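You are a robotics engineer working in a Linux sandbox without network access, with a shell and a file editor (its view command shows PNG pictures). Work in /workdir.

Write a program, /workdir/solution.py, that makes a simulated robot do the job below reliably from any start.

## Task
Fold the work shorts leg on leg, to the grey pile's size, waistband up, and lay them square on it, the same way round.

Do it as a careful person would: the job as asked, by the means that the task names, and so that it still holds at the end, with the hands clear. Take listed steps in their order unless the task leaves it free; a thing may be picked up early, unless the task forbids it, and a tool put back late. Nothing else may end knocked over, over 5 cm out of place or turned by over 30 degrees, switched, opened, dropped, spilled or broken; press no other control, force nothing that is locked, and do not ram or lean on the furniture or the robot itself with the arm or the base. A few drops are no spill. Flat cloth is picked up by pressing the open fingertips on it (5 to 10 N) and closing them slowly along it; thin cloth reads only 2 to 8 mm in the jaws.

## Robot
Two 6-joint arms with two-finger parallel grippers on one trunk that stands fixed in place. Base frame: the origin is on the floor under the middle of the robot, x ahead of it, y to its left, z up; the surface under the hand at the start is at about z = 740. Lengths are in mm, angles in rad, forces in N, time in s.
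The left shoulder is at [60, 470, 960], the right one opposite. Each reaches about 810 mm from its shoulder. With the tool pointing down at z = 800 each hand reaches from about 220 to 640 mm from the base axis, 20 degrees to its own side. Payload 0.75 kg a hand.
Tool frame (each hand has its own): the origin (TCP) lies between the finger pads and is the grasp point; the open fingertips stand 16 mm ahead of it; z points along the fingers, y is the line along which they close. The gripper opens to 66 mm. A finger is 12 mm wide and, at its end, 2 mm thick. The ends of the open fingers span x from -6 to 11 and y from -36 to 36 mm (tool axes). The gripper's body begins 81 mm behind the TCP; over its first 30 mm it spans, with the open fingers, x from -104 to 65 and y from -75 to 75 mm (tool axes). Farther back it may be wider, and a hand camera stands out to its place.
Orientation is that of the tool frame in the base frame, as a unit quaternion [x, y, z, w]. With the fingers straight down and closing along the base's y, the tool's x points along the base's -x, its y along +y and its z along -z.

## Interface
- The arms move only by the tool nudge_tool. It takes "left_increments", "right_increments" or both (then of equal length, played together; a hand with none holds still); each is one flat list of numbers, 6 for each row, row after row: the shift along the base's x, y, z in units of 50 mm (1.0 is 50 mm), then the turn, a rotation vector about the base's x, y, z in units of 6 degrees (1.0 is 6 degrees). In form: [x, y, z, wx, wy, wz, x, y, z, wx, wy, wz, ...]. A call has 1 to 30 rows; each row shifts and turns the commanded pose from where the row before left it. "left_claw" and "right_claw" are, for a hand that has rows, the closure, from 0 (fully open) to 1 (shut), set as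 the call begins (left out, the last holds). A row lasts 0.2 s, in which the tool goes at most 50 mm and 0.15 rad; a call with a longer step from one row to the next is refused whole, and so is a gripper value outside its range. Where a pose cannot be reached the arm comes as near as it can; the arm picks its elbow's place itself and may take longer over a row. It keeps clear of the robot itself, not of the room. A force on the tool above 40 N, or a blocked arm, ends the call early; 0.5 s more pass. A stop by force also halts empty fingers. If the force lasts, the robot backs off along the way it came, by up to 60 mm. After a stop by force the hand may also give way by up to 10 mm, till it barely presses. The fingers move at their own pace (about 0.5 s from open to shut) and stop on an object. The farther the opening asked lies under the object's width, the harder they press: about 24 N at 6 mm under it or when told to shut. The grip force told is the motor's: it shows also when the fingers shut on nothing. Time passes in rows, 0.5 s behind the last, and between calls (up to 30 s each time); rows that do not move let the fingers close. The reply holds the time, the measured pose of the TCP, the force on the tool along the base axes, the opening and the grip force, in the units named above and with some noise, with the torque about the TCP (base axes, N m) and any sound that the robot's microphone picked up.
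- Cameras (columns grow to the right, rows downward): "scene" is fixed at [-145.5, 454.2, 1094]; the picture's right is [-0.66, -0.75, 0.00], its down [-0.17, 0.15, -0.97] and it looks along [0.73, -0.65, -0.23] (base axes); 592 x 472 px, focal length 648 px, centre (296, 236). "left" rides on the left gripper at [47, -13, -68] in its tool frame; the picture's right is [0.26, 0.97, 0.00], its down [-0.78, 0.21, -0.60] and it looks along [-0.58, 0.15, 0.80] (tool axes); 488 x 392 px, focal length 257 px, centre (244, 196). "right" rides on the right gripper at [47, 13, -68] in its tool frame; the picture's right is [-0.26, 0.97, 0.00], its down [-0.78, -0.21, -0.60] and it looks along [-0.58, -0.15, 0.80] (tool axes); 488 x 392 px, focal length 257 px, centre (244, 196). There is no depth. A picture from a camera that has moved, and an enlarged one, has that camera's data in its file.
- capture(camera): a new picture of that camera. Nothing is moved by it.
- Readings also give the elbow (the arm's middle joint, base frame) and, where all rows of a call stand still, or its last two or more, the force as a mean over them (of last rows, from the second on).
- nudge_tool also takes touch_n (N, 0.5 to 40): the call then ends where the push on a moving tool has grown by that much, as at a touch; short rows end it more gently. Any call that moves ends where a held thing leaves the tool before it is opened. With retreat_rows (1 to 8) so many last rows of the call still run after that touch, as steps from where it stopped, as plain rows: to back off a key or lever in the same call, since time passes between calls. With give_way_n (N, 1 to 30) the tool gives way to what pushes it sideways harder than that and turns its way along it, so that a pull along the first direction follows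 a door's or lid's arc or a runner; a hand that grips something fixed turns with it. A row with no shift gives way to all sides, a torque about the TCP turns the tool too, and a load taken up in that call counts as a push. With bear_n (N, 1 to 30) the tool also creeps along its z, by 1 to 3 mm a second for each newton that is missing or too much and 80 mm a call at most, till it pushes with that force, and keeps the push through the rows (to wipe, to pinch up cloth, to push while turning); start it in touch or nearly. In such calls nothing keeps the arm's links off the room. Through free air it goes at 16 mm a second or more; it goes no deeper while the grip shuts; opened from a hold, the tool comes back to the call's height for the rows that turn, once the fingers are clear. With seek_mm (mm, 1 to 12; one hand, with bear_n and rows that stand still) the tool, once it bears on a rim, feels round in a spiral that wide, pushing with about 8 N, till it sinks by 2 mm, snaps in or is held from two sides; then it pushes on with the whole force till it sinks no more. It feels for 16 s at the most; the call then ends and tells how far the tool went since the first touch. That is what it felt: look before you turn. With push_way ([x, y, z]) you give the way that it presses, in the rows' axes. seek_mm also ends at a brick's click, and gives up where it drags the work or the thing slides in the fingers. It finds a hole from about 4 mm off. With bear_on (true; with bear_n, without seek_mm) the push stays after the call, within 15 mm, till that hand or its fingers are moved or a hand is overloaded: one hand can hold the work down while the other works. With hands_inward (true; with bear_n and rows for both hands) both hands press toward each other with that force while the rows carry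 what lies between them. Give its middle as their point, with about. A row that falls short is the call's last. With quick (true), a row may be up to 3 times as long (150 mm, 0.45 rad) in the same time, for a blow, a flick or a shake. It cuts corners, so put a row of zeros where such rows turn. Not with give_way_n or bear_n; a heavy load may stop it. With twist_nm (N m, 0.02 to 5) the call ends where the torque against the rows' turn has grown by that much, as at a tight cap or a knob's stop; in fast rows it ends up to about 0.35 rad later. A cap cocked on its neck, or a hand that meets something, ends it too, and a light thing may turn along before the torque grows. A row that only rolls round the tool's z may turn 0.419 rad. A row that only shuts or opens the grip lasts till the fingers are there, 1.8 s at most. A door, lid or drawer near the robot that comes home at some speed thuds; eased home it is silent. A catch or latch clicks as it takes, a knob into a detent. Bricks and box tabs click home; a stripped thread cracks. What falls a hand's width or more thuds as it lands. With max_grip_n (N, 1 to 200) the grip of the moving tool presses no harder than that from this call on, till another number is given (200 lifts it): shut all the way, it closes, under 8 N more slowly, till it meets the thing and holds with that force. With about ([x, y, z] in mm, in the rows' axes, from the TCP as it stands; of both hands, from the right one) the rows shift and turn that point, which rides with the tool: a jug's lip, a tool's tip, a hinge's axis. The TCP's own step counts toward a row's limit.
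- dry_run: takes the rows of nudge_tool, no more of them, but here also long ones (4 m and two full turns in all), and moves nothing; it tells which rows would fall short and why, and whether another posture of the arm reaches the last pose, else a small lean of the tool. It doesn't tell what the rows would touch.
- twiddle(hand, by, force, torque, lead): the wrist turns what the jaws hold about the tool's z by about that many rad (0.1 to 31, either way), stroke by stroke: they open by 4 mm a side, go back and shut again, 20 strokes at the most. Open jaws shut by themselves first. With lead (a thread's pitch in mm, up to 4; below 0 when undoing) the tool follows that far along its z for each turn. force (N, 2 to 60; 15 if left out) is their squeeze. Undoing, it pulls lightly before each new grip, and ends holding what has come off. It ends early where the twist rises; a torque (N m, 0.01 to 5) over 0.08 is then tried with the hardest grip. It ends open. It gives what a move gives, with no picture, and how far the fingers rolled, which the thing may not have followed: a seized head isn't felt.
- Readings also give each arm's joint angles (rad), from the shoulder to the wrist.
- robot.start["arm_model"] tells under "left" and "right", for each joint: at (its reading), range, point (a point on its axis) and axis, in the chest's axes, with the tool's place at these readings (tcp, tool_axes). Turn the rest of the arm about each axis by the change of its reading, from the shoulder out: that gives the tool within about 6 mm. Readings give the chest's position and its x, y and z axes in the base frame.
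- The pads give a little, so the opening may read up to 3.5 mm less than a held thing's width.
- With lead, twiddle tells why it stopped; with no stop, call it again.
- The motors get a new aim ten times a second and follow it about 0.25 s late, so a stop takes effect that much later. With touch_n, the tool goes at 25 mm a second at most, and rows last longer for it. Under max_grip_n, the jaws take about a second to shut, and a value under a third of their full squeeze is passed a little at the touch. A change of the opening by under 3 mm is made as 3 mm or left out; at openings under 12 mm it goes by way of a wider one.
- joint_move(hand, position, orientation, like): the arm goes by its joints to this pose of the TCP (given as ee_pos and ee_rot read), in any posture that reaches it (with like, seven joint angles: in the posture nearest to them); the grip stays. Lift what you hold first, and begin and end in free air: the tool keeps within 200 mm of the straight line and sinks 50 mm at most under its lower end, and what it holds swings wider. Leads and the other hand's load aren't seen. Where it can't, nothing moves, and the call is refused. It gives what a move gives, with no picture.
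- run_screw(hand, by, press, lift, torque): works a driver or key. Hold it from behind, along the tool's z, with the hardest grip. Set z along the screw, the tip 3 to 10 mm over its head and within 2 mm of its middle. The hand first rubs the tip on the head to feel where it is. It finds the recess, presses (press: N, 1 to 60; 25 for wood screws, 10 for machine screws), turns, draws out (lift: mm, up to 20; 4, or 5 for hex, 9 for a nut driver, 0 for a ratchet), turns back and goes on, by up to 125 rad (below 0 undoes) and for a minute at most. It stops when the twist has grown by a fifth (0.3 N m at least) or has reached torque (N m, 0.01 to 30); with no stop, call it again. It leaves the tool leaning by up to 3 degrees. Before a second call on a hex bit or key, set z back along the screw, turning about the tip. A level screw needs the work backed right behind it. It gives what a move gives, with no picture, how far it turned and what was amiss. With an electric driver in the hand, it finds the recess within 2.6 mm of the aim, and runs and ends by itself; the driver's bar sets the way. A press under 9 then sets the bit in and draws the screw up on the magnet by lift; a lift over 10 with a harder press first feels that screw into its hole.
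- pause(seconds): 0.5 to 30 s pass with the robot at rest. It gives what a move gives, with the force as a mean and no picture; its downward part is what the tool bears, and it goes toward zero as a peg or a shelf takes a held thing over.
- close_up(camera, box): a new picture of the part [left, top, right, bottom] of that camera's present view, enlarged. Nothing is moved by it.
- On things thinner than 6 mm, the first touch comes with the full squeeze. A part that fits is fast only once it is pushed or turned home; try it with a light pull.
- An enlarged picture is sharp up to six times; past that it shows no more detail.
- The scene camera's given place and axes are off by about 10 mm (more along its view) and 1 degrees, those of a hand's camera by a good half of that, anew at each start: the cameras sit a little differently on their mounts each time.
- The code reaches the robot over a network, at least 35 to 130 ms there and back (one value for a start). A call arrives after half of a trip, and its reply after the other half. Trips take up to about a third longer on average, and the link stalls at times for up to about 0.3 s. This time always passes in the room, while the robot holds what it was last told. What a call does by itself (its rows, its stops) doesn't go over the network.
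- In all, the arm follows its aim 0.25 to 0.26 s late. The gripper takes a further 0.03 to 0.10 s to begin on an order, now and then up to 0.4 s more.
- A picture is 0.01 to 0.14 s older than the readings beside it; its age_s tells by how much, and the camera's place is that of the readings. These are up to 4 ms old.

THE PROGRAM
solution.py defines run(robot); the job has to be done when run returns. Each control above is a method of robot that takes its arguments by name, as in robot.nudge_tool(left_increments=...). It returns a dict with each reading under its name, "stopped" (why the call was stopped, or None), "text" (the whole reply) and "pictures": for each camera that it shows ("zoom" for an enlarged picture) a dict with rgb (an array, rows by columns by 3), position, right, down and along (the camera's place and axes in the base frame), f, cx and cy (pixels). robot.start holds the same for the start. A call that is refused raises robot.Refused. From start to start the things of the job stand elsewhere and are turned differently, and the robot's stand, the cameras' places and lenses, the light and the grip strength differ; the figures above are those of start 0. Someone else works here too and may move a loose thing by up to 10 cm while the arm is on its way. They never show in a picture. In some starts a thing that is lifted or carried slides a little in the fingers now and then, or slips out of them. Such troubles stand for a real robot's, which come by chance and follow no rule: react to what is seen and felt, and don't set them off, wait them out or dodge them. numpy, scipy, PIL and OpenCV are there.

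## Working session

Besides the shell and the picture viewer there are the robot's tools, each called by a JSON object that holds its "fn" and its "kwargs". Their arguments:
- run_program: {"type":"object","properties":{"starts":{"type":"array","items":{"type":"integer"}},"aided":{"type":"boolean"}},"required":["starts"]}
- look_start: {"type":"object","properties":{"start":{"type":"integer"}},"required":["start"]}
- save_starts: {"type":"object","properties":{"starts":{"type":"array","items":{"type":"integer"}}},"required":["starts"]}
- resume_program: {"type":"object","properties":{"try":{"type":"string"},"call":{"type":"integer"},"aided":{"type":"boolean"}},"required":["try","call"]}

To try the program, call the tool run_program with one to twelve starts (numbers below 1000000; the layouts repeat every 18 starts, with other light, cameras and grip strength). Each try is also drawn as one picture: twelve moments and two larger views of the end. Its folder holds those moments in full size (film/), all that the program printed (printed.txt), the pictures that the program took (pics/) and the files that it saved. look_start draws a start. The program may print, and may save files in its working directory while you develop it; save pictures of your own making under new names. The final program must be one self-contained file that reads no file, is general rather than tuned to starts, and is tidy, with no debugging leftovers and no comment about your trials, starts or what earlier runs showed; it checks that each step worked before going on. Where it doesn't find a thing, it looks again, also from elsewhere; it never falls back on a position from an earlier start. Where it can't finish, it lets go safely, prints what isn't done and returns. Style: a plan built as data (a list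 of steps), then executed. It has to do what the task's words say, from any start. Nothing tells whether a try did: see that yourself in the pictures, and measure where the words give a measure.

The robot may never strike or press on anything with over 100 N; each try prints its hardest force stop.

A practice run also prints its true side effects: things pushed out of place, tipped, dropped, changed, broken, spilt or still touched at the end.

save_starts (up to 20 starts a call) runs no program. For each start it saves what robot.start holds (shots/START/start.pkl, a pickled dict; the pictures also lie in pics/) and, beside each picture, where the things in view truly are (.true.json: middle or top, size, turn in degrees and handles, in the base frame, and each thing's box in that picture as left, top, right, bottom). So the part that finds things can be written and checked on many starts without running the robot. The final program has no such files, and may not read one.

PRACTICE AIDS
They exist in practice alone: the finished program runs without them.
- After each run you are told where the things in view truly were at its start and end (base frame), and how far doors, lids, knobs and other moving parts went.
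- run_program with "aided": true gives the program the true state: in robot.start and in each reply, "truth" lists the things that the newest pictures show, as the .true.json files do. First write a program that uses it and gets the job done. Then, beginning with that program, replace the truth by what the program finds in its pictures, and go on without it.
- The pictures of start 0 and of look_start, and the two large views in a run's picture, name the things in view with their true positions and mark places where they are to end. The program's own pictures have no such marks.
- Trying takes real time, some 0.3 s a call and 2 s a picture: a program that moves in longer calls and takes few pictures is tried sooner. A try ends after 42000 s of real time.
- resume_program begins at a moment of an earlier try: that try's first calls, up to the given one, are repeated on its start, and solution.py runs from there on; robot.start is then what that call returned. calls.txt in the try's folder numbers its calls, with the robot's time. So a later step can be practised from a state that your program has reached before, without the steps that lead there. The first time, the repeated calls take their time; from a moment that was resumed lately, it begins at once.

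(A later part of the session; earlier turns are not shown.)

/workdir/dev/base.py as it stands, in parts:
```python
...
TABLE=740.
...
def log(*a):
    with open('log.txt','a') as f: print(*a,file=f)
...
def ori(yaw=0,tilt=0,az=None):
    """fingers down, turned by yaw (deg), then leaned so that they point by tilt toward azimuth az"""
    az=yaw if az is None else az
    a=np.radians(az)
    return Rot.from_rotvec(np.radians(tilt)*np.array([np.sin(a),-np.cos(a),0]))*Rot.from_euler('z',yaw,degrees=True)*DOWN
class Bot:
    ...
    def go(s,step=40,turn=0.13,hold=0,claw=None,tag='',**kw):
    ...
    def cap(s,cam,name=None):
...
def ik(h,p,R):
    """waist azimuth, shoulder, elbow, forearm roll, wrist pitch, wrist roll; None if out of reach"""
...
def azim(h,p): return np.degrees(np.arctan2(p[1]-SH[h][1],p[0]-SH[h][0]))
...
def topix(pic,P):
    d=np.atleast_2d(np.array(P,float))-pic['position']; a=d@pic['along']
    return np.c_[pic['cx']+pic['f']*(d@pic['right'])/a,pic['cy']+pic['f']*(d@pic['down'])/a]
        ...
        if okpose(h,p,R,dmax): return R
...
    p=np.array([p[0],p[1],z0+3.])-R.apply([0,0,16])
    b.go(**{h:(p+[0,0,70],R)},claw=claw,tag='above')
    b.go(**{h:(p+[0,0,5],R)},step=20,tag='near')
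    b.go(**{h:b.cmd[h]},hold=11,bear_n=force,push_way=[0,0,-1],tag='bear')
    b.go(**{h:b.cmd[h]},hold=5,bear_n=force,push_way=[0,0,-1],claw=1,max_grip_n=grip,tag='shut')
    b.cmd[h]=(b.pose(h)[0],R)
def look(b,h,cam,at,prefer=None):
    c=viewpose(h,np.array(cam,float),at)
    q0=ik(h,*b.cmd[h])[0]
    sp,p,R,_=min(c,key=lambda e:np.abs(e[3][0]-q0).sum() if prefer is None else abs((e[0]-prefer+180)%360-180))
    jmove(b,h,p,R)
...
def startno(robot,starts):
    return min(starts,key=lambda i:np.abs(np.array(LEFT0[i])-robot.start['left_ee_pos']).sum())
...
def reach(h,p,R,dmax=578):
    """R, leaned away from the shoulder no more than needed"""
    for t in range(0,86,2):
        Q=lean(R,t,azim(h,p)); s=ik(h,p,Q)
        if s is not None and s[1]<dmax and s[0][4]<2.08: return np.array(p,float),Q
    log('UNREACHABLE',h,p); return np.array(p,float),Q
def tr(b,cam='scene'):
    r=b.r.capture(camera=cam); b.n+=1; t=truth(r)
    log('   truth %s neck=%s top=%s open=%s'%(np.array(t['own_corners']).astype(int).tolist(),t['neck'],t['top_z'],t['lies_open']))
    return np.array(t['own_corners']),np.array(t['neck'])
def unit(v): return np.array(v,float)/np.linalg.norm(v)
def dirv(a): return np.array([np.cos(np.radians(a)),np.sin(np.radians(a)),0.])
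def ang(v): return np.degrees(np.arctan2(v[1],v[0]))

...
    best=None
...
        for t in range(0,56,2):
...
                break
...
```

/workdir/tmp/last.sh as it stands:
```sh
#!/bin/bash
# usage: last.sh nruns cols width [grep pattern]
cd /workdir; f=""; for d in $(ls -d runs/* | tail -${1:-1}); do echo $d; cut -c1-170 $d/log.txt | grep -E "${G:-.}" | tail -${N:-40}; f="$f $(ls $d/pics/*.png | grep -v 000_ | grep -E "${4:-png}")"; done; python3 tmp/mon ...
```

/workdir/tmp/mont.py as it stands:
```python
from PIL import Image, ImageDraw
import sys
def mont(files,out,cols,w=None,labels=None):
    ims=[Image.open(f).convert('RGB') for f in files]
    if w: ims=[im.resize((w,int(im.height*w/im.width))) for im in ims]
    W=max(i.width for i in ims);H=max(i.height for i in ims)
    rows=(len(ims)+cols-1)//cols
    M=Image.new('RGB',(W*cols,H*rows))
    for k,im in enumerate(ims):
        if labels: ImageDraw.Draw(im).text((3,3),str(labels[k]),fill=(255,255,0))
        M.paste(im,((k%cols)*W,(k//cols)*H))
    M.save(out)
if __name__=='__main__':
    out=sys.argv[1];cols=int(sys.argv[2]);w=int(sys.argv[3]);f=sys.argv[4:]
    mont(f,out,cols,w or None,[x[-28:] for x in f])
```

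{"fn": "run_program", "kwargs": {"starts": [10,13,15], "aided": true}}

```text
start 10: the program crashed; ended at 15 s after 9 calls; force stops 0; side effects: none; picture: runs/008_start10/film.png
truly, at the start (base frame, mm): work shorts middle [423.0, 0.0, 743.0], its own corners (two of the hem, then the upper outer ends) [[185.0, -317.0, 746.0], [185.0, 317.0, 746.0], [665.0, 198.0, 747.0], [664.0, -195.0, 750.0]], the middle of its top edge [665.0, 0.0, 743.0], 100% lying open; scrap tray middle [280.0, -420.0, 756.0], turned -90.0 degrees
truly, at the end (base frame, mm): work shorts middle [420.0, 10.0, 742.0], its own corners (two of the hem, then the upper outer ends) [[164.0, -273.0, 742.0], [185.0, 317.0, 744.0], [665.0, 199.0, 745.0], [652.0, -196.0, 749.0]], the middle of its top edge [665.0, 0.0, 743.0], 100% lying open; folded shorts middle [370.0, 494.0, 764.0], turned -94.0 degrees; folded shorts middle [364.0, 500.0, 748.0], turned -97.0 degrees
Traceback (most recent call last):
  File "solution.py", line 173, in run
    log('left grip',g,yaw,RL.apply([0,0,1]))
                          ^^^^^^^^
AttributeError: 'NoneType' object has no attribute 'apply'

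start 13: the program crashed; ended at 21 s after 15 calls; force stops 0; side effects: none; picture: runs/008_start13/film.png
truly, at the start (base frame, mm): work shorts middle [423.0, 0.0, 743.0], its own corners (two of the hem, then the upper outer ends) [[185.0, -317.0, 746.0], [185.0, 317.0, 746.0], [665.0, 198.0, 747.0], [664.0, -195.0, 750.0]], the middle of its top edge [665.0, 0.0, 743.0], 100% lying open; scrap tray middle [280.0, -420.0, 756.0], turned -90.0 degrees; folded shorts middle [336.0, 491.0, 764.0], turned -88.0 degrees
truly, at the end (base frame, mm): work shorts middle [420.0, 8.0, 742.0], its own corners (two of the hem, then the upper outer ends) [[166.0, -277.0, 742.0], [185.0, 318.0, 744.0], [665.0, 199.0, 745.0], [654.0, -196.0, 749.0]], the middle of its top edge [664.0, 0.0, 743.0], 100% lying open; folded shorts middle [336.0, 491.0, 764.0], turned -88.0 degrees; folded shorts middle [329.0, 496.0, 748.0], turned -91.0 degrees
Traceback (most recent call last):
  File "solution.py", line 173, in run
    log('left grip',g,yaw,RL.apply([0,0,1]))
                          ^^^^^^^^
AttributeError: 'NoneType' object has no attribute 'apply'

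start 15: the program ran to its end; ended at 46 s after 24 calls; force stops 0; side effects: none; picture: runs/008_start15/film.png
truly, at the start (base frame, mm): work shorts middle [423.0, 0.0, 743.0], its own corners (two of the hem, then the upper outer ends) [[185.0, -317.0, 746.0], [185.0, 317.0, 746.0], [665.0, 198.0, 747.0], [664.0, -195.0, 750.0]], the middle of its top edge [665.0, 0.0, 743.0], 100% lying open; scrap tray middle [280.0, -420.0, 756.0], turned -90.0 degrees; folded shorts middle [427.0, 501.0, 764.0], turned -84.0 degrees
truly, at the end (base frame, mm): work shorts middle [466.0, -28.0, 754.0], its own corners (two of the hem, then the upper outer ends) [[483.0, -207.0, 742.0], [464.0, -115.0, 742.0], [361.0, 172.0, 742.0], [509.0, 188.0, 749.0]], the middle of its top edge [335.0, 163.0, 788.0], 37% lying open; scrap tray middle [280.0, -420.0, 756.0], turned -90.0 degrees; new gear middle [500.0, -530.0, 765.0], turned -70.0 degrees
```

```bash
cd /workdir; G="truth|shut|SHORT|UNRE|grip|lay" tmp/last.sh 3 6 320
```

```text
runs/008_start10
#5 shut t=10.5 right p=[306.9  -2.9 760.1] dp=[ 1.9 -2.9 -3.9] dr=[ 0.6 -0.7 -0.1] F=[2.4 2.  8.3] w=0.0 g=12.1 
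   truth [[164, -273, 743], [185, 317, 744], [665, 199, 745], [652, -196, 749]] c=[420.0, 10.0, 742.0] neck=[665.0, 0.0, 743.0] top=756.0 open=1.0 {}
   truth [[164, -273, 742], [185, 317, 744], [665, 199, 745], [652, -196, 749]] neck=[665.0, 0.0, 743.0] top=756.0 open=1.0
   truth [[164, -273, 742], [185, 317, 744], [665, 199, 745], [652, -196, 749]] c=[420.0, 10.0, 742.0] neck=[665.0, 0.0, 743.0] top=756.0 open=1.0 {}
runs/008_start13
#5 shut t=10.9 right p=[266.2  -2.5 752.6] dp=[  1.2  -2.5 -11.4] dr=[ 0.5 -0.5 -0.3] F=[ 0.  -2.8  8.8] w=0.0 g=22.4 
   truth [[165, -276, 743], [185, 318, 745], [665, 199, 745], [653, -196, 749]] c=[420.0, 9.0, 742.0] neck=[664.0, 0.0, 743.0] top=756.0 open=1.0 {}
   SHORT ["right hand out of reach, approached as far as the arm can: row 1 (row 1: the arm would meet the robot's body; short by 0.0 mm and 0.0 rad)"]
   SHORT ["right hand out of reach, approached as far as the arm can: row 2 (row 2: the arm would meet the robot's body; short by 0.0 mm and 0.0 rad)"]
#11 shut t=17.0 right p=[234.    0.5 759.2] dp=[ 0.   0.1 -1.5] dr=[0. 0. 0.] F=[0.3 0.1 1.8] w=0.0 g=22.4 short
   truth [[166, -277, 742], [185, 318, 744], [665, 199, 745], [654, -196, 749]] c=[420.0, 8.0, 742.0] neck=[664.0, 0.0, 743.0] top=756.0 open=1.0 {}
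   truth [[166, -277, 742], [185, 318, 744], [665, 199, 745], [654, -196, 749]] neck=[664.0, 0.0, 743.0] top=756.0 open=1.0
   truth [[166, -277, 742], [185, 318, 744], [665, 199, 745], [654, -196, 749]] c=[420.0, 8.0, 742.0] neck=[664.0, 0.0, 743.0] top=756.0 open=1.0 {}
runs/008_start15
#5 shut t=14.7 right p=[357.6  -3.  757.5] dp=[ 2.6 -3.  -6.5] dr=[ 0.3 -0.7 -0.1] F=[-0.1 -1.3  8. ] w=3.0 g=11.0 
   truth [[176, -280, 743], [179, 283, 744], [652, 198, 745], [648, -194, 749]] c=[418.0, 2.0, 743.0] neck=[662.0, 0.0, 742.0] top=756.0 open=0.96 {}
   truth [[124, -62, 741], [171, 208, 744], [465, 135, 744], [375, -94, 749]] neck=[463.0, 76.0, 759.0] top=977.0 open=0.32
   truth [[124, -62, 741], [171, 206, 743], [465, 135, 744], [375, -94, 749]] c=[292.0, 67.0, 809.0] neck=[464.0, 76.0, 759.0] top=977.0 open=0.32 {}
left grip [438.   75.4 759. ] 1 [ 0.  0. -1.]
#13 shut t=28.6 left p=[437.3  73.5 759.1] dp=[-0.7 -1.9 -4.9] dr=[-0.7 -0.3 -0.3] F=[-3.1  3.2  6.4] w=10.6 g=30.1 
   truth [[124, -61, 741], [173, 206, 743], [460, 107, 744], [382, -71, 749]] c=[292.0, 70.0, 809.0] neck=[469.0, 71.0, 764.0] top=979.0 open=0.29 {}
   truth [[466, -199, 741], [453, -111, 741], [500, 152, 998], [514, 123, 895]] neck=[505.0, 165.0, 1054.0] top=1083.0 open=0.16
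   SHORT ['left hand out of reach, approached as far as the arm can: row 19 (row 19: joint 6 at its end (1 is at the shoulder); short by 11.0 mm and 0.017 rad)']
#17 lay t=39.5 left p=[397.2 142.  831.4] dp=[77.2  2.  56.4] dr=[ 2.4 10.1  0.3] F=[ 3.3 -4.8 -2.5] w=10.3 g=28.0 short
#17 lay t=39.5 right p=[ 387.  -138.   829.1] dp=[67.   2.  54.1] dr=[-0.6 10.7  0.3] F=[ 2.9  4.5 -1.8] w=3.0 g=10.8 short
   truth [[483, -207, 742], [464, -115, 742], [414, 168, 790], [499, 176, 745]] neck=[400.0, 170.0, 847.0] top=862.0 open=0.31
   truth [[483, -207, 742], [464, -115, 742], [361, 172, 742], [509, 188, 749]] c=[466.0, -28.0, 754.0] neck=[335.0, 163.0, 788.0] top=796.0 open=0.37 {}
   truth [[483, -207, 742], [464, -115, 742], [361, 172, 742], [509, 188, 749]] neck=[335.0, 163.0, 788.0] top=796.0 open=0.37
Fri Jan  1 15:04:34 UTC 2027
```

View /workdir/tmp/m1.png

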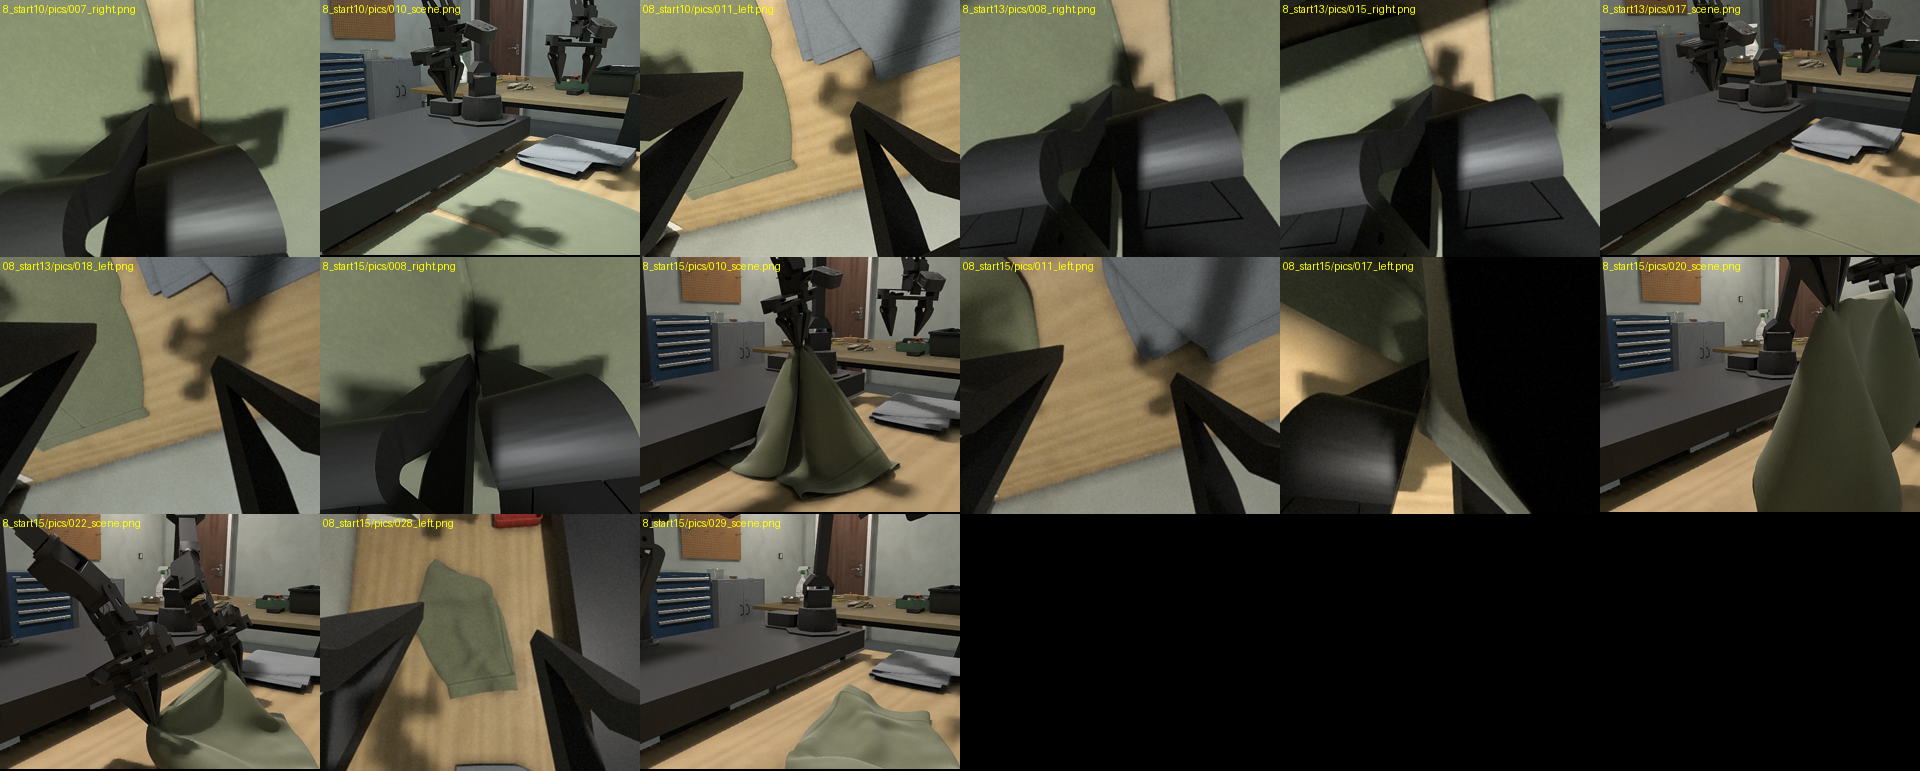

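```bash
cd /workdir
python3 - <<'E'
s=open('dev/base.py').read()
s=s.replace("def pinch(b,h,p,R,force=7,z0=TABLE,grip=60):","def pinch(b,h,p,R,force=7,z0=TABLE,grip=60,claw=0):").replace("(p+[0,0,70],R)},claw=0,tag='above')","(p+[0,0,70],R)},claw=claw,tag='above')")
s+='''
def grip_any(h,g,yaw,dmax=582,maxt=36):
    best=None
    for dy in sorted(range(-60,61,5),key=abs):
        for t in range(0,56,2):
            R=ori(yaw+dy,t*np.sign(np.cos(np.radians(yaw+dy-azim(h,g)))))
            p=np.array([g[0],g[1],743.])-R.apply([0,0,16]); s=ik(h,p,R)
            if s is not None and s[1]<dmax:
                c=t+abs(dy)*1.0
                if best is None or c<best[0]: best=(c,R,dy,t)
                break
    log('grip',np.array(g),'yaw',round(yaw),'dy,t',best[2:])
    return best[1]
def release(b,h,back=(0,0,0),claw=0.3):
    b.go(**{h:b.cmd[h]},claw=claw,hold=2,tag='open')
    p,R=b.cmd[h]; b.go(**{h:reach(h,p+np.array(back)+[0,0,70],R,590)},step=20)
PILE={10:(370,494,-94),13:(336,491,-88),15:(427,501,-84),0:(407,490,-92),4:(501,531,-90),11:(357,505,-90),6:(335,610,-88),7:(415,436,-84),9:(382,453,-88),12:(374,437,-93),14:(398,431,-85),17:(422,536,-89)}
'''
open('dev/base.py','w').write(s)
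E
cat > dev/e5.py <<'E'
def run(robot):
    b=Bot(robot); k=startno(robot,[10,13,15,11]); L='left'
    look(b,'right',[380,-330,1150],[500,150,760])
    def snap():
        b.cap('right'); return tr(b)
    if k in (10,13):
        cl=0.45 if k==10 else 0.2
        g=np.array([640,200-5-33*(1-cl),0]); R=grip_any(L,g,0); pinch(b,L,g,R,claw=cl); b.cap(L)
        b.go(left=[reach(L,[630,230,790],ori(5)),reach(L,[520,390,890],ori(20))],step=25,tag='pull',hold=1)
        c,neck=snap()
        d=unit((c[3]-neck)*[1,1,0]); a=ang(d)+90; t=c[3]-d*15-dirv(a)*25
        n=np.array([neck[0],neck[1],0])-dirv(a)*25
        b.go(left=[reach(L,n+[0,0,915],ori(a)),reach(L,n+d*100+[0,0,870],ori(a)),reach(L,t*[1,1,0]+[0,0,790],ori(a)),reach(L,t*[1,1,0]+[0,0,770],ori(a))],step=20,tag='flip')
        snap(); release(b,L,d*25)
    else:
        g=np.array([610,160,0]); R=grip_any(L,g,0); pinch(b,L,g,R,claw=0.3)
        b.go(left=[reach(L,[610,200,790],ori(5)),reach(L,[560,370,800],ori(20))],step=25,tag='pull')
        release(b,L); c,neck=snap()
        a=ang(c[3]-c[2])+90; g=neck-dirv(a)*22; R=grip_any(L,g,a); pinch(b,L,g,R,claw=0.2); b.cap(L)
        g[2]=0; v=dirv(a+90)
        b.go(left=[reach(L,g+[0,0,800],ori(a)),reach(L,g-dirv(a)*40+[0,0,940],ori(a))],step=25,tag='lift',hold=2)
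        snap()
        s=1 if k==15 else 0.6
        b.go(left=[reach(L,g-dirv(a)*20+v*70*s+[0,0,880],ori(a)),reach(L,g+v*200*s+[0,0,800],ori(a))],step=20,tag='lay')
        snap(); release(b,L,v*25)
    b.go(left=reach(L,[420,330,1000],ori(0)),claw=0); b.cap(L)
    c,neck=snap()
    m=(c[2]+c[3])/2; d=unit((m-neck)*[1,1,0]); a=ang(d)+90
    g=neck+d*130-dirv(a)*36; R=grip_any(L,g,a-90); pinch(b,L,g,R,claw=0.1); b.cap(L); g[2]=0
    px,py,pa=PILE[k]; e=dirv(pa+90); f=dirv(pa+180); o=np.array([px,py,0.])+f*(158-135)
    b.go(left=[reach(L,g+[0,0,820],ori(a-90)),reach(L,[500,230,1050],ori(pa)),reach(L,[450,280,1270],ori(pa))],step=30,tag='hang',hold=6)
    snap()
    look(b,'right',[330,-120,1150],[px,py,880])
    b.go(left=reach(L,o+e*110+[0,0,1250],ori(pa)),step=25,hold=6,tag='over'); snap()
    b.go(left=[reach(L,o+e*60+[0,0,1210],ori(pa)),reach(L,o-e*140+[0,0,1030],ori(pa))],step=20,tag='legs'); snap()
    b.go(left=[reach(L,o-e*60+[0,0,950],ori(pa)),reach(L,o+e*100+[0,0,805],ori(pa))],step=20,tag='waist'); snap()
    release(b,L,claw=0.1)
    b.go(left=reach(L,[400,450,1050],ori(pa)),claw=0)
    look(b,L,[px,py-30,1200],[px,py,760],prefer=-90); b.cap(L); snap()
E
cat dev/base.py dev/e5.py > solution.py
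```

```text
(no output)
```

{"fn": "run_program", "kwargs": {"starts": [10,13,15,11], "aided": true}}

```text
start 10: the program ran to its end; ended at 69 s after 43 calls; force stops 0; side effects: none; picture: runs/009_start10/film.png
truly, at the start (base frame, mm): work shorts middle [423.0, 0.0, 743.0], its own corners (two of the hem, then the upper outer ends) [[185.0, -317.0, 746.0], [185.0, 317.0, 746.0], [665.0, 198.0, 747.0], [664.0, -195.0, 750.0]], the middle of its top edge [665.0, 0.0, 743.0], 100% lying open; scrap tray middle [280.0, -420.0, 756.0], turned -90.0 degrees
truly, at the end (base frame, mm): work shorts middle [370.0, 554.0, 800.0], its own corners (two of the hem, then the upper outer ends) [[508.0, 431.0, 741.0], [461.0, 613.0, 779.0], [494.0, 498.0, 786.0], [409.0, 487.0, 778.0]], the middle of its top edge [426.0, 549.0, 791.0], 20% lying open; folded shorts middle [370.0, 494.0, 764.0], turned -94.0 degrees; folded shorts middle [364.0, 500.0, 748.0], turned -97.0 degrees

start 13: the program ran to its end; ended at 68 s after 43 calls; force stops 0; side effects: none; picture: runs/009_start13/film.png
truly, at the start (base frame, mm): work shorts middle [423.0, 0.0, 743.0], its own corners (two of the hem, then the upper outer ends) [[185.0, -317.0, 746.0], [185.0, 317.0, 746.0], [665.0, 198.0, 747.0], [664.0, -195.0, 750.0]], the middle of its top edge [665.0, 0.0, 743.0], 100% lying open; scrap tray middle [280.0, -420.0, 756.0], turned -90.0 degrees; folded shorts middle [336.0, 491.0, 764.0], turned -88.0 degrees
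truly, at the end (base frame, mm): work shorts middle [343.0, 498.0, 790.0], its own corners (two of the hem, then the upper outer ends) [[474.0, 264.0, 742.0], [355.0, 613.0, 773.0], [416.0, 530.0, 782.0], [325.0, 650.0, 779.0]], the middle of its top edge [289.0, 574.0, 798.0], 31% lying open; folded shorts middle [336.0, 491.0, 764.0], turned -88.0 degrees; folded shorts middle [329.0, 496.0, 748.0], turned -91.0 degrees

start 15: the program ran to its end; ended at 73 s after 52 calls; force stops 0; side effects: none; picture: runs/009_start15/film.png
truly, at the start (base frame, mm): work shorts middle [423.0, 0.0, 743.0], its own corners (two of the hem, then the upper outer ends) [[185.0, -317.0, 746.0], [185.0, 317.0, 746.0], [665.0, 198.0, 747.0], [664.0, -195.0, 750.0]], the middle of its top edge [665.0, 0.0, 743.0], 100% lying open; scrap tray middle [280.0, -420.0, 756.0], turned -90.0 degrees; folded shorts middle [427.0, 501.0, 764.0], turned -84.0 degrees
truly, at the end (base frame, mm): work shorts middle [440.0, 563.0, 796.0], its own corners (two of the hem, then the upper outer ends) [[567.0, 499.0, 741.0], [599.0, 552.0, 745.0], [478.0, 520.0, 794.0], [527.0, 482.0, 804.0]], the middle of its top edge [452.0, 611.0, 790.0], 18% lying open; folded shorts middle [419.0, 510.0, 764.0], turned -82.0 degrees; folded shorts middle [421.0, 507.0, 748.0], turned -87.0 degrees

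start 11: the program ran to its end; ended at 78 s after 52 calls; force stops 0; side effects: none; picture: runs/009_start11/film.png
truly, at the start (base frame, mm): work shorts middle [423.0, 0.0, 743.0], its own corners (two of the hem, then the upper outer ends) [[185.0, -317.0, 746.0], [185.0, 317.0, 746.0], [665.0, 198.0, 747.0], [664.0, -195.0, 750.0]], the middle of its top edge [665.0, 0.0, 743.0], 100% lying open; scrap tray middle [280.0, -420.0, 756.0], turned -90.0 degrees; folded shorts middle [357.0, 505.0, 764.0], turned -90.0 degrees; folded shorts middle [351.0, 511.0, 748.0], turned -92.0 degrees
truly, at the end (base frame, mm): work shorts middle [362.0, 517.0, 791.0], its own corners (two of the hem, then the upper outer ends) [[508.0, 503.0, 765.0], [363.0, 309.0, 742.0], [387.0, 640.0, 782.0], [456.0, 509.0, 776.0]], the middle of its top edge [350.0, 593.0, 789.0], 25% lying open; folded shorts middle [357.0, 505.0, 764.0], turned -90.0 degrees; folded shorts middle [351.0, 511.0, 748.0], turned -92.0 degrees
```

```bash
cd /workdir; G="\]\] neck|shut|SHORT|UNRE|grip" tmp/last.sh 4 10 200 "left|right"
```

```text
runs/009_start10
grip [640.  176.8   0. ] yaw 0 dy,t (0, 22)
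#5 shut t=15.8 left p=[629.8 172.8 761.7] dp=[-4.2 -4.  -1.1] dr=[-0.8 -0.8 -0.6] F=[-4.6  1.6  8.9] w=7.4 g=6.1 
   truth [[365, -230, 744], [153, 307, 743], [540, 408, 844], [710, 125, 749]] neck=[608.0, 291.0, 754.0] top=865.0 open=0.84
   truth [[364, -229, 744], [300, 359, 741], [712, 149, 750], [717, 116, 745]] neck=[629.0, 266.0, 760.0] top=767.0 open=0.71
   truth [[366, -228, 742], [300, 359, 741], [715, 150, 764], [716, 120, 747]] neck=[629.0, 267.0, 760.0] top=768.0 open=0.7
grip [670.1 138.5 760. ] yaw -57 dy,t (0, 40)
#22 shut t=40.8 left p=[668.3 151.5 766.3] dp=[3.8 4.4 6. ] dr=[-1.2  0.2 -0.4] F=[-1.  -0.3  8.1] w=8.3 g=16.0 
   truth [[453, 234, 756], [536, 338, 870], [506, 265, 1256], [503, 245, 1216]] neck=[547.0, 307.0, 1189.0] top=1259.0 open=0.1
   truth [[490, 430, 752], [550, 564, 866], [531, 500, 1242], [526, 486, 1203]] neck=[568.0, 546.0, 1183.0] top=1250.0 open=0.11
   truth [[508, 430, 742], [461, 606, 786], [275, 513, 1010], [259, 498, 986]] neck=[301.0, 505.0, 967.0] top=1039.0 open=0.22
   truth [[508, 431, 741], [461, 611, 777], [495, 505, 787], [414, 492, 778]] neck=[428.0, 547.0, 789.0] top=860.0 open=0.2
   truth [[508, 431, 741], [461, 613, 779], [494, 498, 786], [409, 487, 778]] neck=[426.0, 549.0, 791.0] top=850.0 open=0.2
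runs/009_start11
grip [610 160   0] yaw 0 dy,t (0, 16)
#5 shut t=11.3 left p=[604.5 156.  758.6] dp=[-1.1 -4.  -4.8] dr=[-0.7 -0.6 -0.5] F=[-3.3  1.3  8.4] w=7.3 g=24.6 
   truth [[336, -212, 744], [160, 297, 743], [576, 435, 742], [731, 84, 749]] neck=[656.0, 263.0, 742.0] top=784.0 open=0.88
grip [635.9 254.1 742. ] yaw 24 dy,t (0, 14)
#14 shut t=29.3 left p=[634.5 254.9 759.8] dp=[ 2.2  2.4 -3.7] dr=[-0.3 -0.8 -0.2] F=[-2.3  1.2  7.5] w=7.3 g=6.3 
   truth [[383, -195, 744], [160, 296, 742], [628, 313, 741], [656, 200, 744]] neck=[617.0, 244.0, 911.0] top=913.0 open=0.73
   truth [[435, -155, 744], [159, 294, 744], [635, 333, 743], [704, 261, 749]] neck=[606.0, 364.0, 789.0] top=798.0 open=0.7
   truth [[435, -155, 744], [159, 294, 744], [634, 333, 744], [704, 260, 749]] neck=[584.0, 387.0, 776.0] top=785.0 open=0.71
grip [646.8 267.6 776. ] yaw -47 dy,t (0, 12)
#31 shut t=52.5 left p=[644.5 269.  759.4] dp=[ 0.  -1.  -4.3] dr=[-1.   0.1 -0.2] F=[-4.9  1.5  8.3] w=8.2 g=7.5 
   truth [[439, 224, 792], [259, 287, 742], [543, 272, 954], [498, 239, 1236]] neck=[516.0, 294.0, 1147.0] top=1258.0 open=0.17
   truth [[490, 498, 776], [363, 307, 742], [550, 608, 948], [514, 505, 1216]] neck=[506.0, 588.0, 1136.0] top=1249.0 open=0.13
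   truth [[507, 504, 765], [363, 309, 742], [387, 611, 795], [255, 517, 995]] neck=[283.0, 577.0, 940.0] top=1035.0 open=0.27
   truth [[509, 503, 766], [363, 309, 742], [390, 638, 778], [458, 509, 776]] neck=[359.0, 591.0, 792.0] top=852.0 open=0.25
   truth [[508, 503, 765], [363, 309, 742], [387, 640, 782], [456, 509, 776]] neck=[350.0, 593.0, 789.0] top=845.0 open=0.25
runs/009_start13
grip [640.  168.6   0. ] yaw 0 dy,t (0, 24)
#5 shut t=12.0 left p=[633.5 165.5 756.3] dp=[ 0.  -3.1 -6.3] dr=[-0.9 -1.  -0.3] F=[-4.6  1.7  8.8] w=7.8 g=27.6 
   truth [[378, -211, 744], [162, 305, 742], [537, 416, 841], [703, 162, 750]] neck=[591.0, 321.0, 758.0] top=871.0 open=0.79
   truth [[378, -211, 743], [259, 352, 741], [687, 180, 759], [705, 159, 745]] neck=[625.0, 269.0, 761.0] top=770.0 open=0.69
   truth [[381, -210, 743], [259, 352, 741], [690, 186, 764], [703, 164, 747]] neck=[623.0, 271.0, 761.0] top=772.0 open=0.68
grip [673.4 145.9 761. ] yaw -53 dy,t (0, 38)
#22 shut t=40.4 left p=[670.7 158.8 765.1] dp=[3.2 5.1 4.5] dr=[-1.2  0.1 -0.2] F=[-3.3  1.4  8.4] w=6.7 g=13.1 
   truth [[408, 68, 742], [406, 349, 805], [491, 273, 1240], [548, 373, 932]] neck=[515.0, 324.0, 1121.0] top=1254.0 open=0.19
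   truth [[474, 264, 742], [386, 613, 802], [477, 525, 1225], [524, 649, 930]] neck=[494.0, 590.0, 1117.0] top=1244.0 open=0.22
   truth [[474, 264, 742], [355, 613, 773], [218, 519, 999], [319, 645, 778]] neck=[224.0, 580.0, 897.0] top=1028.0 open=0.32
   truth [[474, 264, 742], [355, 613, 773], [422, 529, 776], [330, 650, 779]] neck=[307.0, 576.0, 796.0] top=838.0 open=0.3
   truth [[474, 264, 742], [355, 613, 773], [416, 530, 782], [325, 650, 779]] neck=[289.0, 574.0, 798.0] top=843.0 open=0.31
runs/009_start15
grip [610 160   0] yaw 0 dy,t (0, 16)
#5 shut t=11.6 left p=[604.7 156.3 760.6] dp=[-0.9 -3.7 -2.8] dr=[-1.2 -0.8 -0.7] F=[-0.6 -0.5 10.4] w=3.4 g=33.2 
   truth [[334, -218, 744], [153, 293, 744], [571, 429, 741], [730, 78, 750]] neck=[655.0, 259.0, 742.0] top=786.0 open=0.88
grip [635.  249.9 742. ] yaw 24 dy,t (0, 14)
#14 shut t=25.8 left p=[632.7 247.7 760.7] dp=[ 1.3 -0.6 -2.8] dr=[-0.6 -1.1 -0.4] F=[-3.2  0.9  8.7] w=8.0 g=28.9 
   truth [[381, -203, 743], [153, 293, 743], [624, 328, 741], [667, 189, 744]] neck=[616.0, 245.0, 906.0] top=907.0 open=0.75
   truth [[456, -109, 744], [153, 289, 744], [618, 395, 743], [684, 330, 748]] neck=[569.0, 431.0, 781.0] top=788.0 open=0.65
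   truth [[456, -109, 744], [153, 289, 744], [617, 395, 744], [685, 329, 748]] neck=[554.0, 447.0, 767.0] top=784.0 open=0.65
grip [628.  334.2 767. ] yaw -41 dy,t (0, 2)
#31 shut t=46.0 left p=[627.7 336.8 758.5] dp=[ 0.1  2.2 -5.5] dr=[-1.1  0.3 -0.3] F=[ 1.  -0.9  6.7] w=3.4 g=33.5 
   truth [[468, 241, 775], [532, 326, 742], [501, 266, 1227], [471, 230, 1260]] neck=[543.0, 346.0, 1199.0] top=1266.0 open=0.08
   truth [[569, 504, 760], [599, 554, 746], [583, 543, 1219], [559, 493, 1245]] neck=[600.0, 621.0, 1187.0] top=1251.0 open=0.09
   truth [[563, 499, 741], [602, 553, 752], [313, 501, 1010], [324, 490, 1028]] neck=[375.0, 548.0, 976.0] top=1045.0 open=0.21
   truth [[567, 499, 741], [599, 552, 744], [497, 524, 785], [546, 495, 803]] neck=[455.0, 610.0, 789.0] top=874.0 open=0.17
   truth [[567, 499, 741], [599, 552, 745], [478, 520, 794], [527, 482, 804]] neck=[452.0, 611.0, 790.0] top=854.0 open=0.18
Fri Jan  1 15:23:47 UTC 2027
```

```bash
cd /workdir; python3 tmp/mont.py tmp/m1.png 5 360 $(ls runs/009_start10/pics/*.png | grep -v 000_ | grep -E "right|left") $(ls runs/009_start10/pics/*scene.png | tail -6| head -3)
```

```text
(no output)
```

View /workdir/tmp/m1.png

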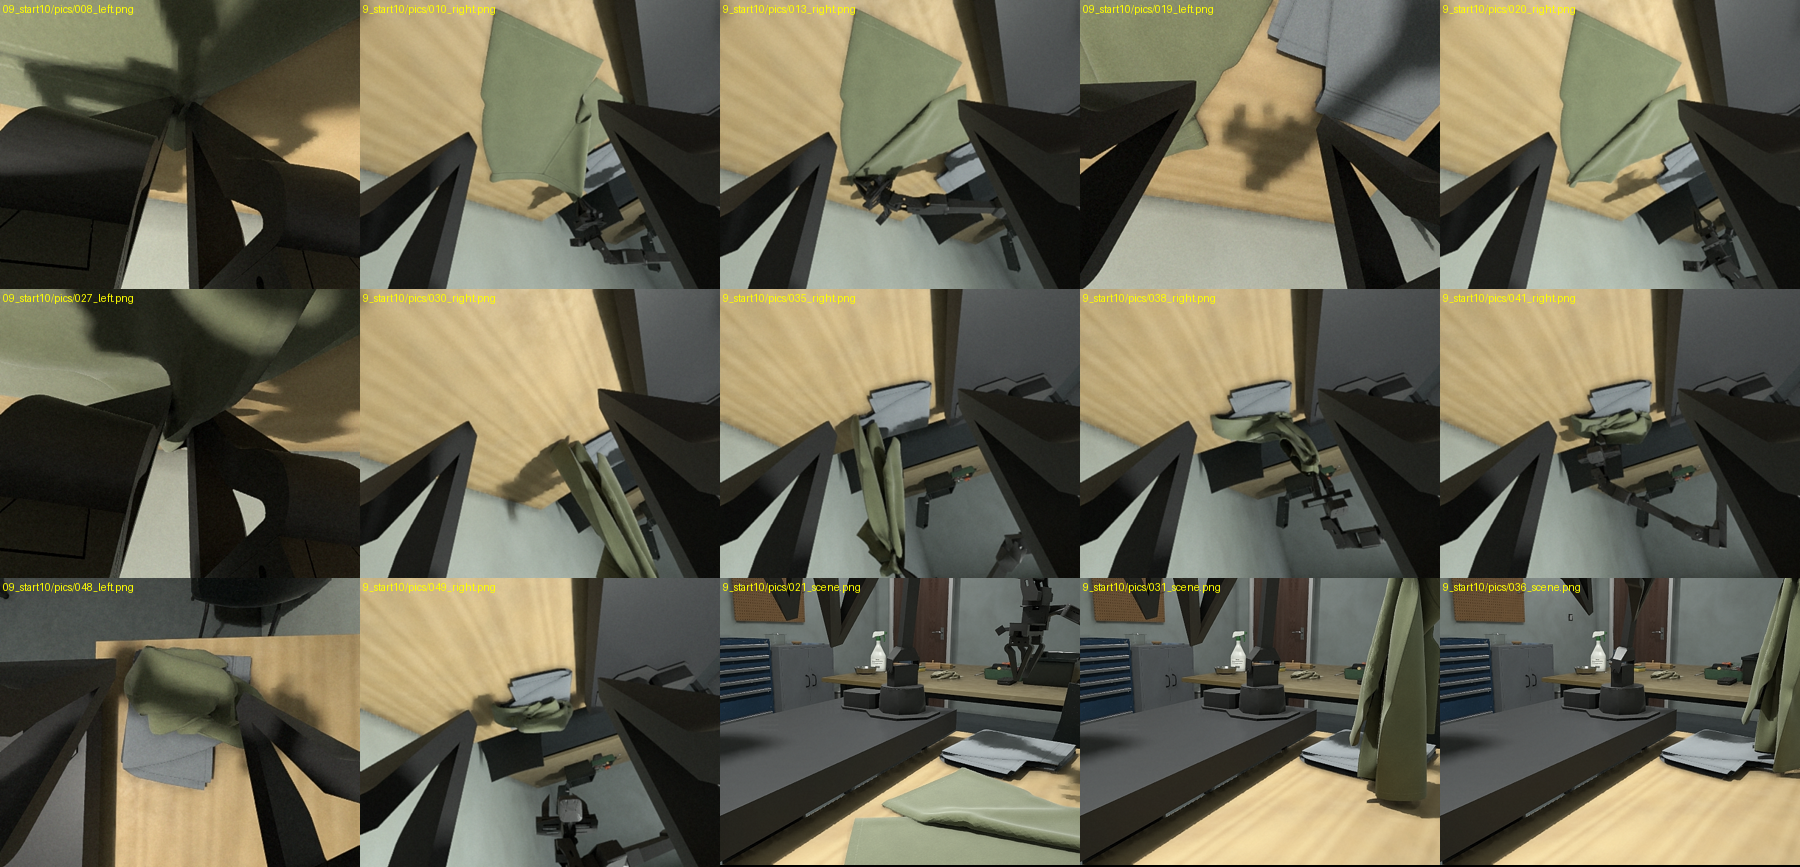

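```bash
cd /workdir
cat >> dev/base.py <<'E'
def topview(pic,x0=140,x1=820,y0=-400,y1=750,z=743,s=1.0):
    """picture of the plane z: x up, y to the left"""
    X,Y=np.meshgrid(np.arange(x1,x0,-s),np.arange(y1,y0,-s),indexing='ij')
    P=np.stack([X.ravel(),Y.ravel(),np.full(X.size,z)],1); uv=topix(pic,P)
    uv[(P-pic['position'])@pic['along']<1]=-9
    return cv2.remap(pic['rgb'],uv[:,0].reshape(X.shape).astype('f4')-.5,uv[:,1].reshape(X.shape).astype('f4')-.5,cv2.INTER_CUBIC)
E
cat > tmp/tv.py <<'E'
import sys,json; sys.path.insert(0,'/workdir/dev')
from base import *
from PIL import Image
def load(f):
    p={k:(np.array(v) if isinstance(v,list) else v) for k,v in json.load(open(f[:-4]+'.json')).items()}
    p['rgb']=np.array(Image.open(f).convert('RGB')); return p
if __name__=='__main__':
    import os
    box=[float(v) for v in os.environ.get('BOX','140,820,-400,750,1.3').split(',')]
    ims=[]
    for f in sys.argv[2:]:
        t=topview(load(f),*box[:4],s=box[4]).copy()
        for x in range(200,900,100): cv2.putText(t,str(x),(0,int((box[1]-x)/box[4])),0,.35,(255,255,0))
        for y in range(-400,800,100): cv2.putText(t,'|'+str(y),(int((box[3]-y)/box[4]),t.shape[0]-3),0,.35,(255,255,0))
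        cv2.putText(t,f[5:].replace('/pics',''),(30,10),0,.4,(255,255,255)); ims.append(t)
    c=int(sys.argv[1])
    while len(ims)%c: ims.append(ims[0]*0)
    Image.fromarray(np.vstack([np.hstack(ims[i:i+c]) for i in range(0,len(ims),c)])).save('/workdir/tmp/m1.png')
E
ls runs/009_start13/pics | grep png | tr '\n' ' '; BOX=140,820,-330,480,1.1 python3 tmp/tv.py 2 runs/009_start10/pics/020_right.png runs/009_start13/pics/020_right.png
```

```text
000_left.png 000_right.png 000_scene.png 008_left.png 010_right.png 011_scene.png 013_right.png 014_scene.png 019_left.png 020_right.png 021_scene.png 028_left.png 031_right.png 032_scene.png 036_right.png 037_scene.png 039_right.png 040_scene.png 042_right.png 043_scene.png 049_left.png 050_right.png 051_scene.png 
```

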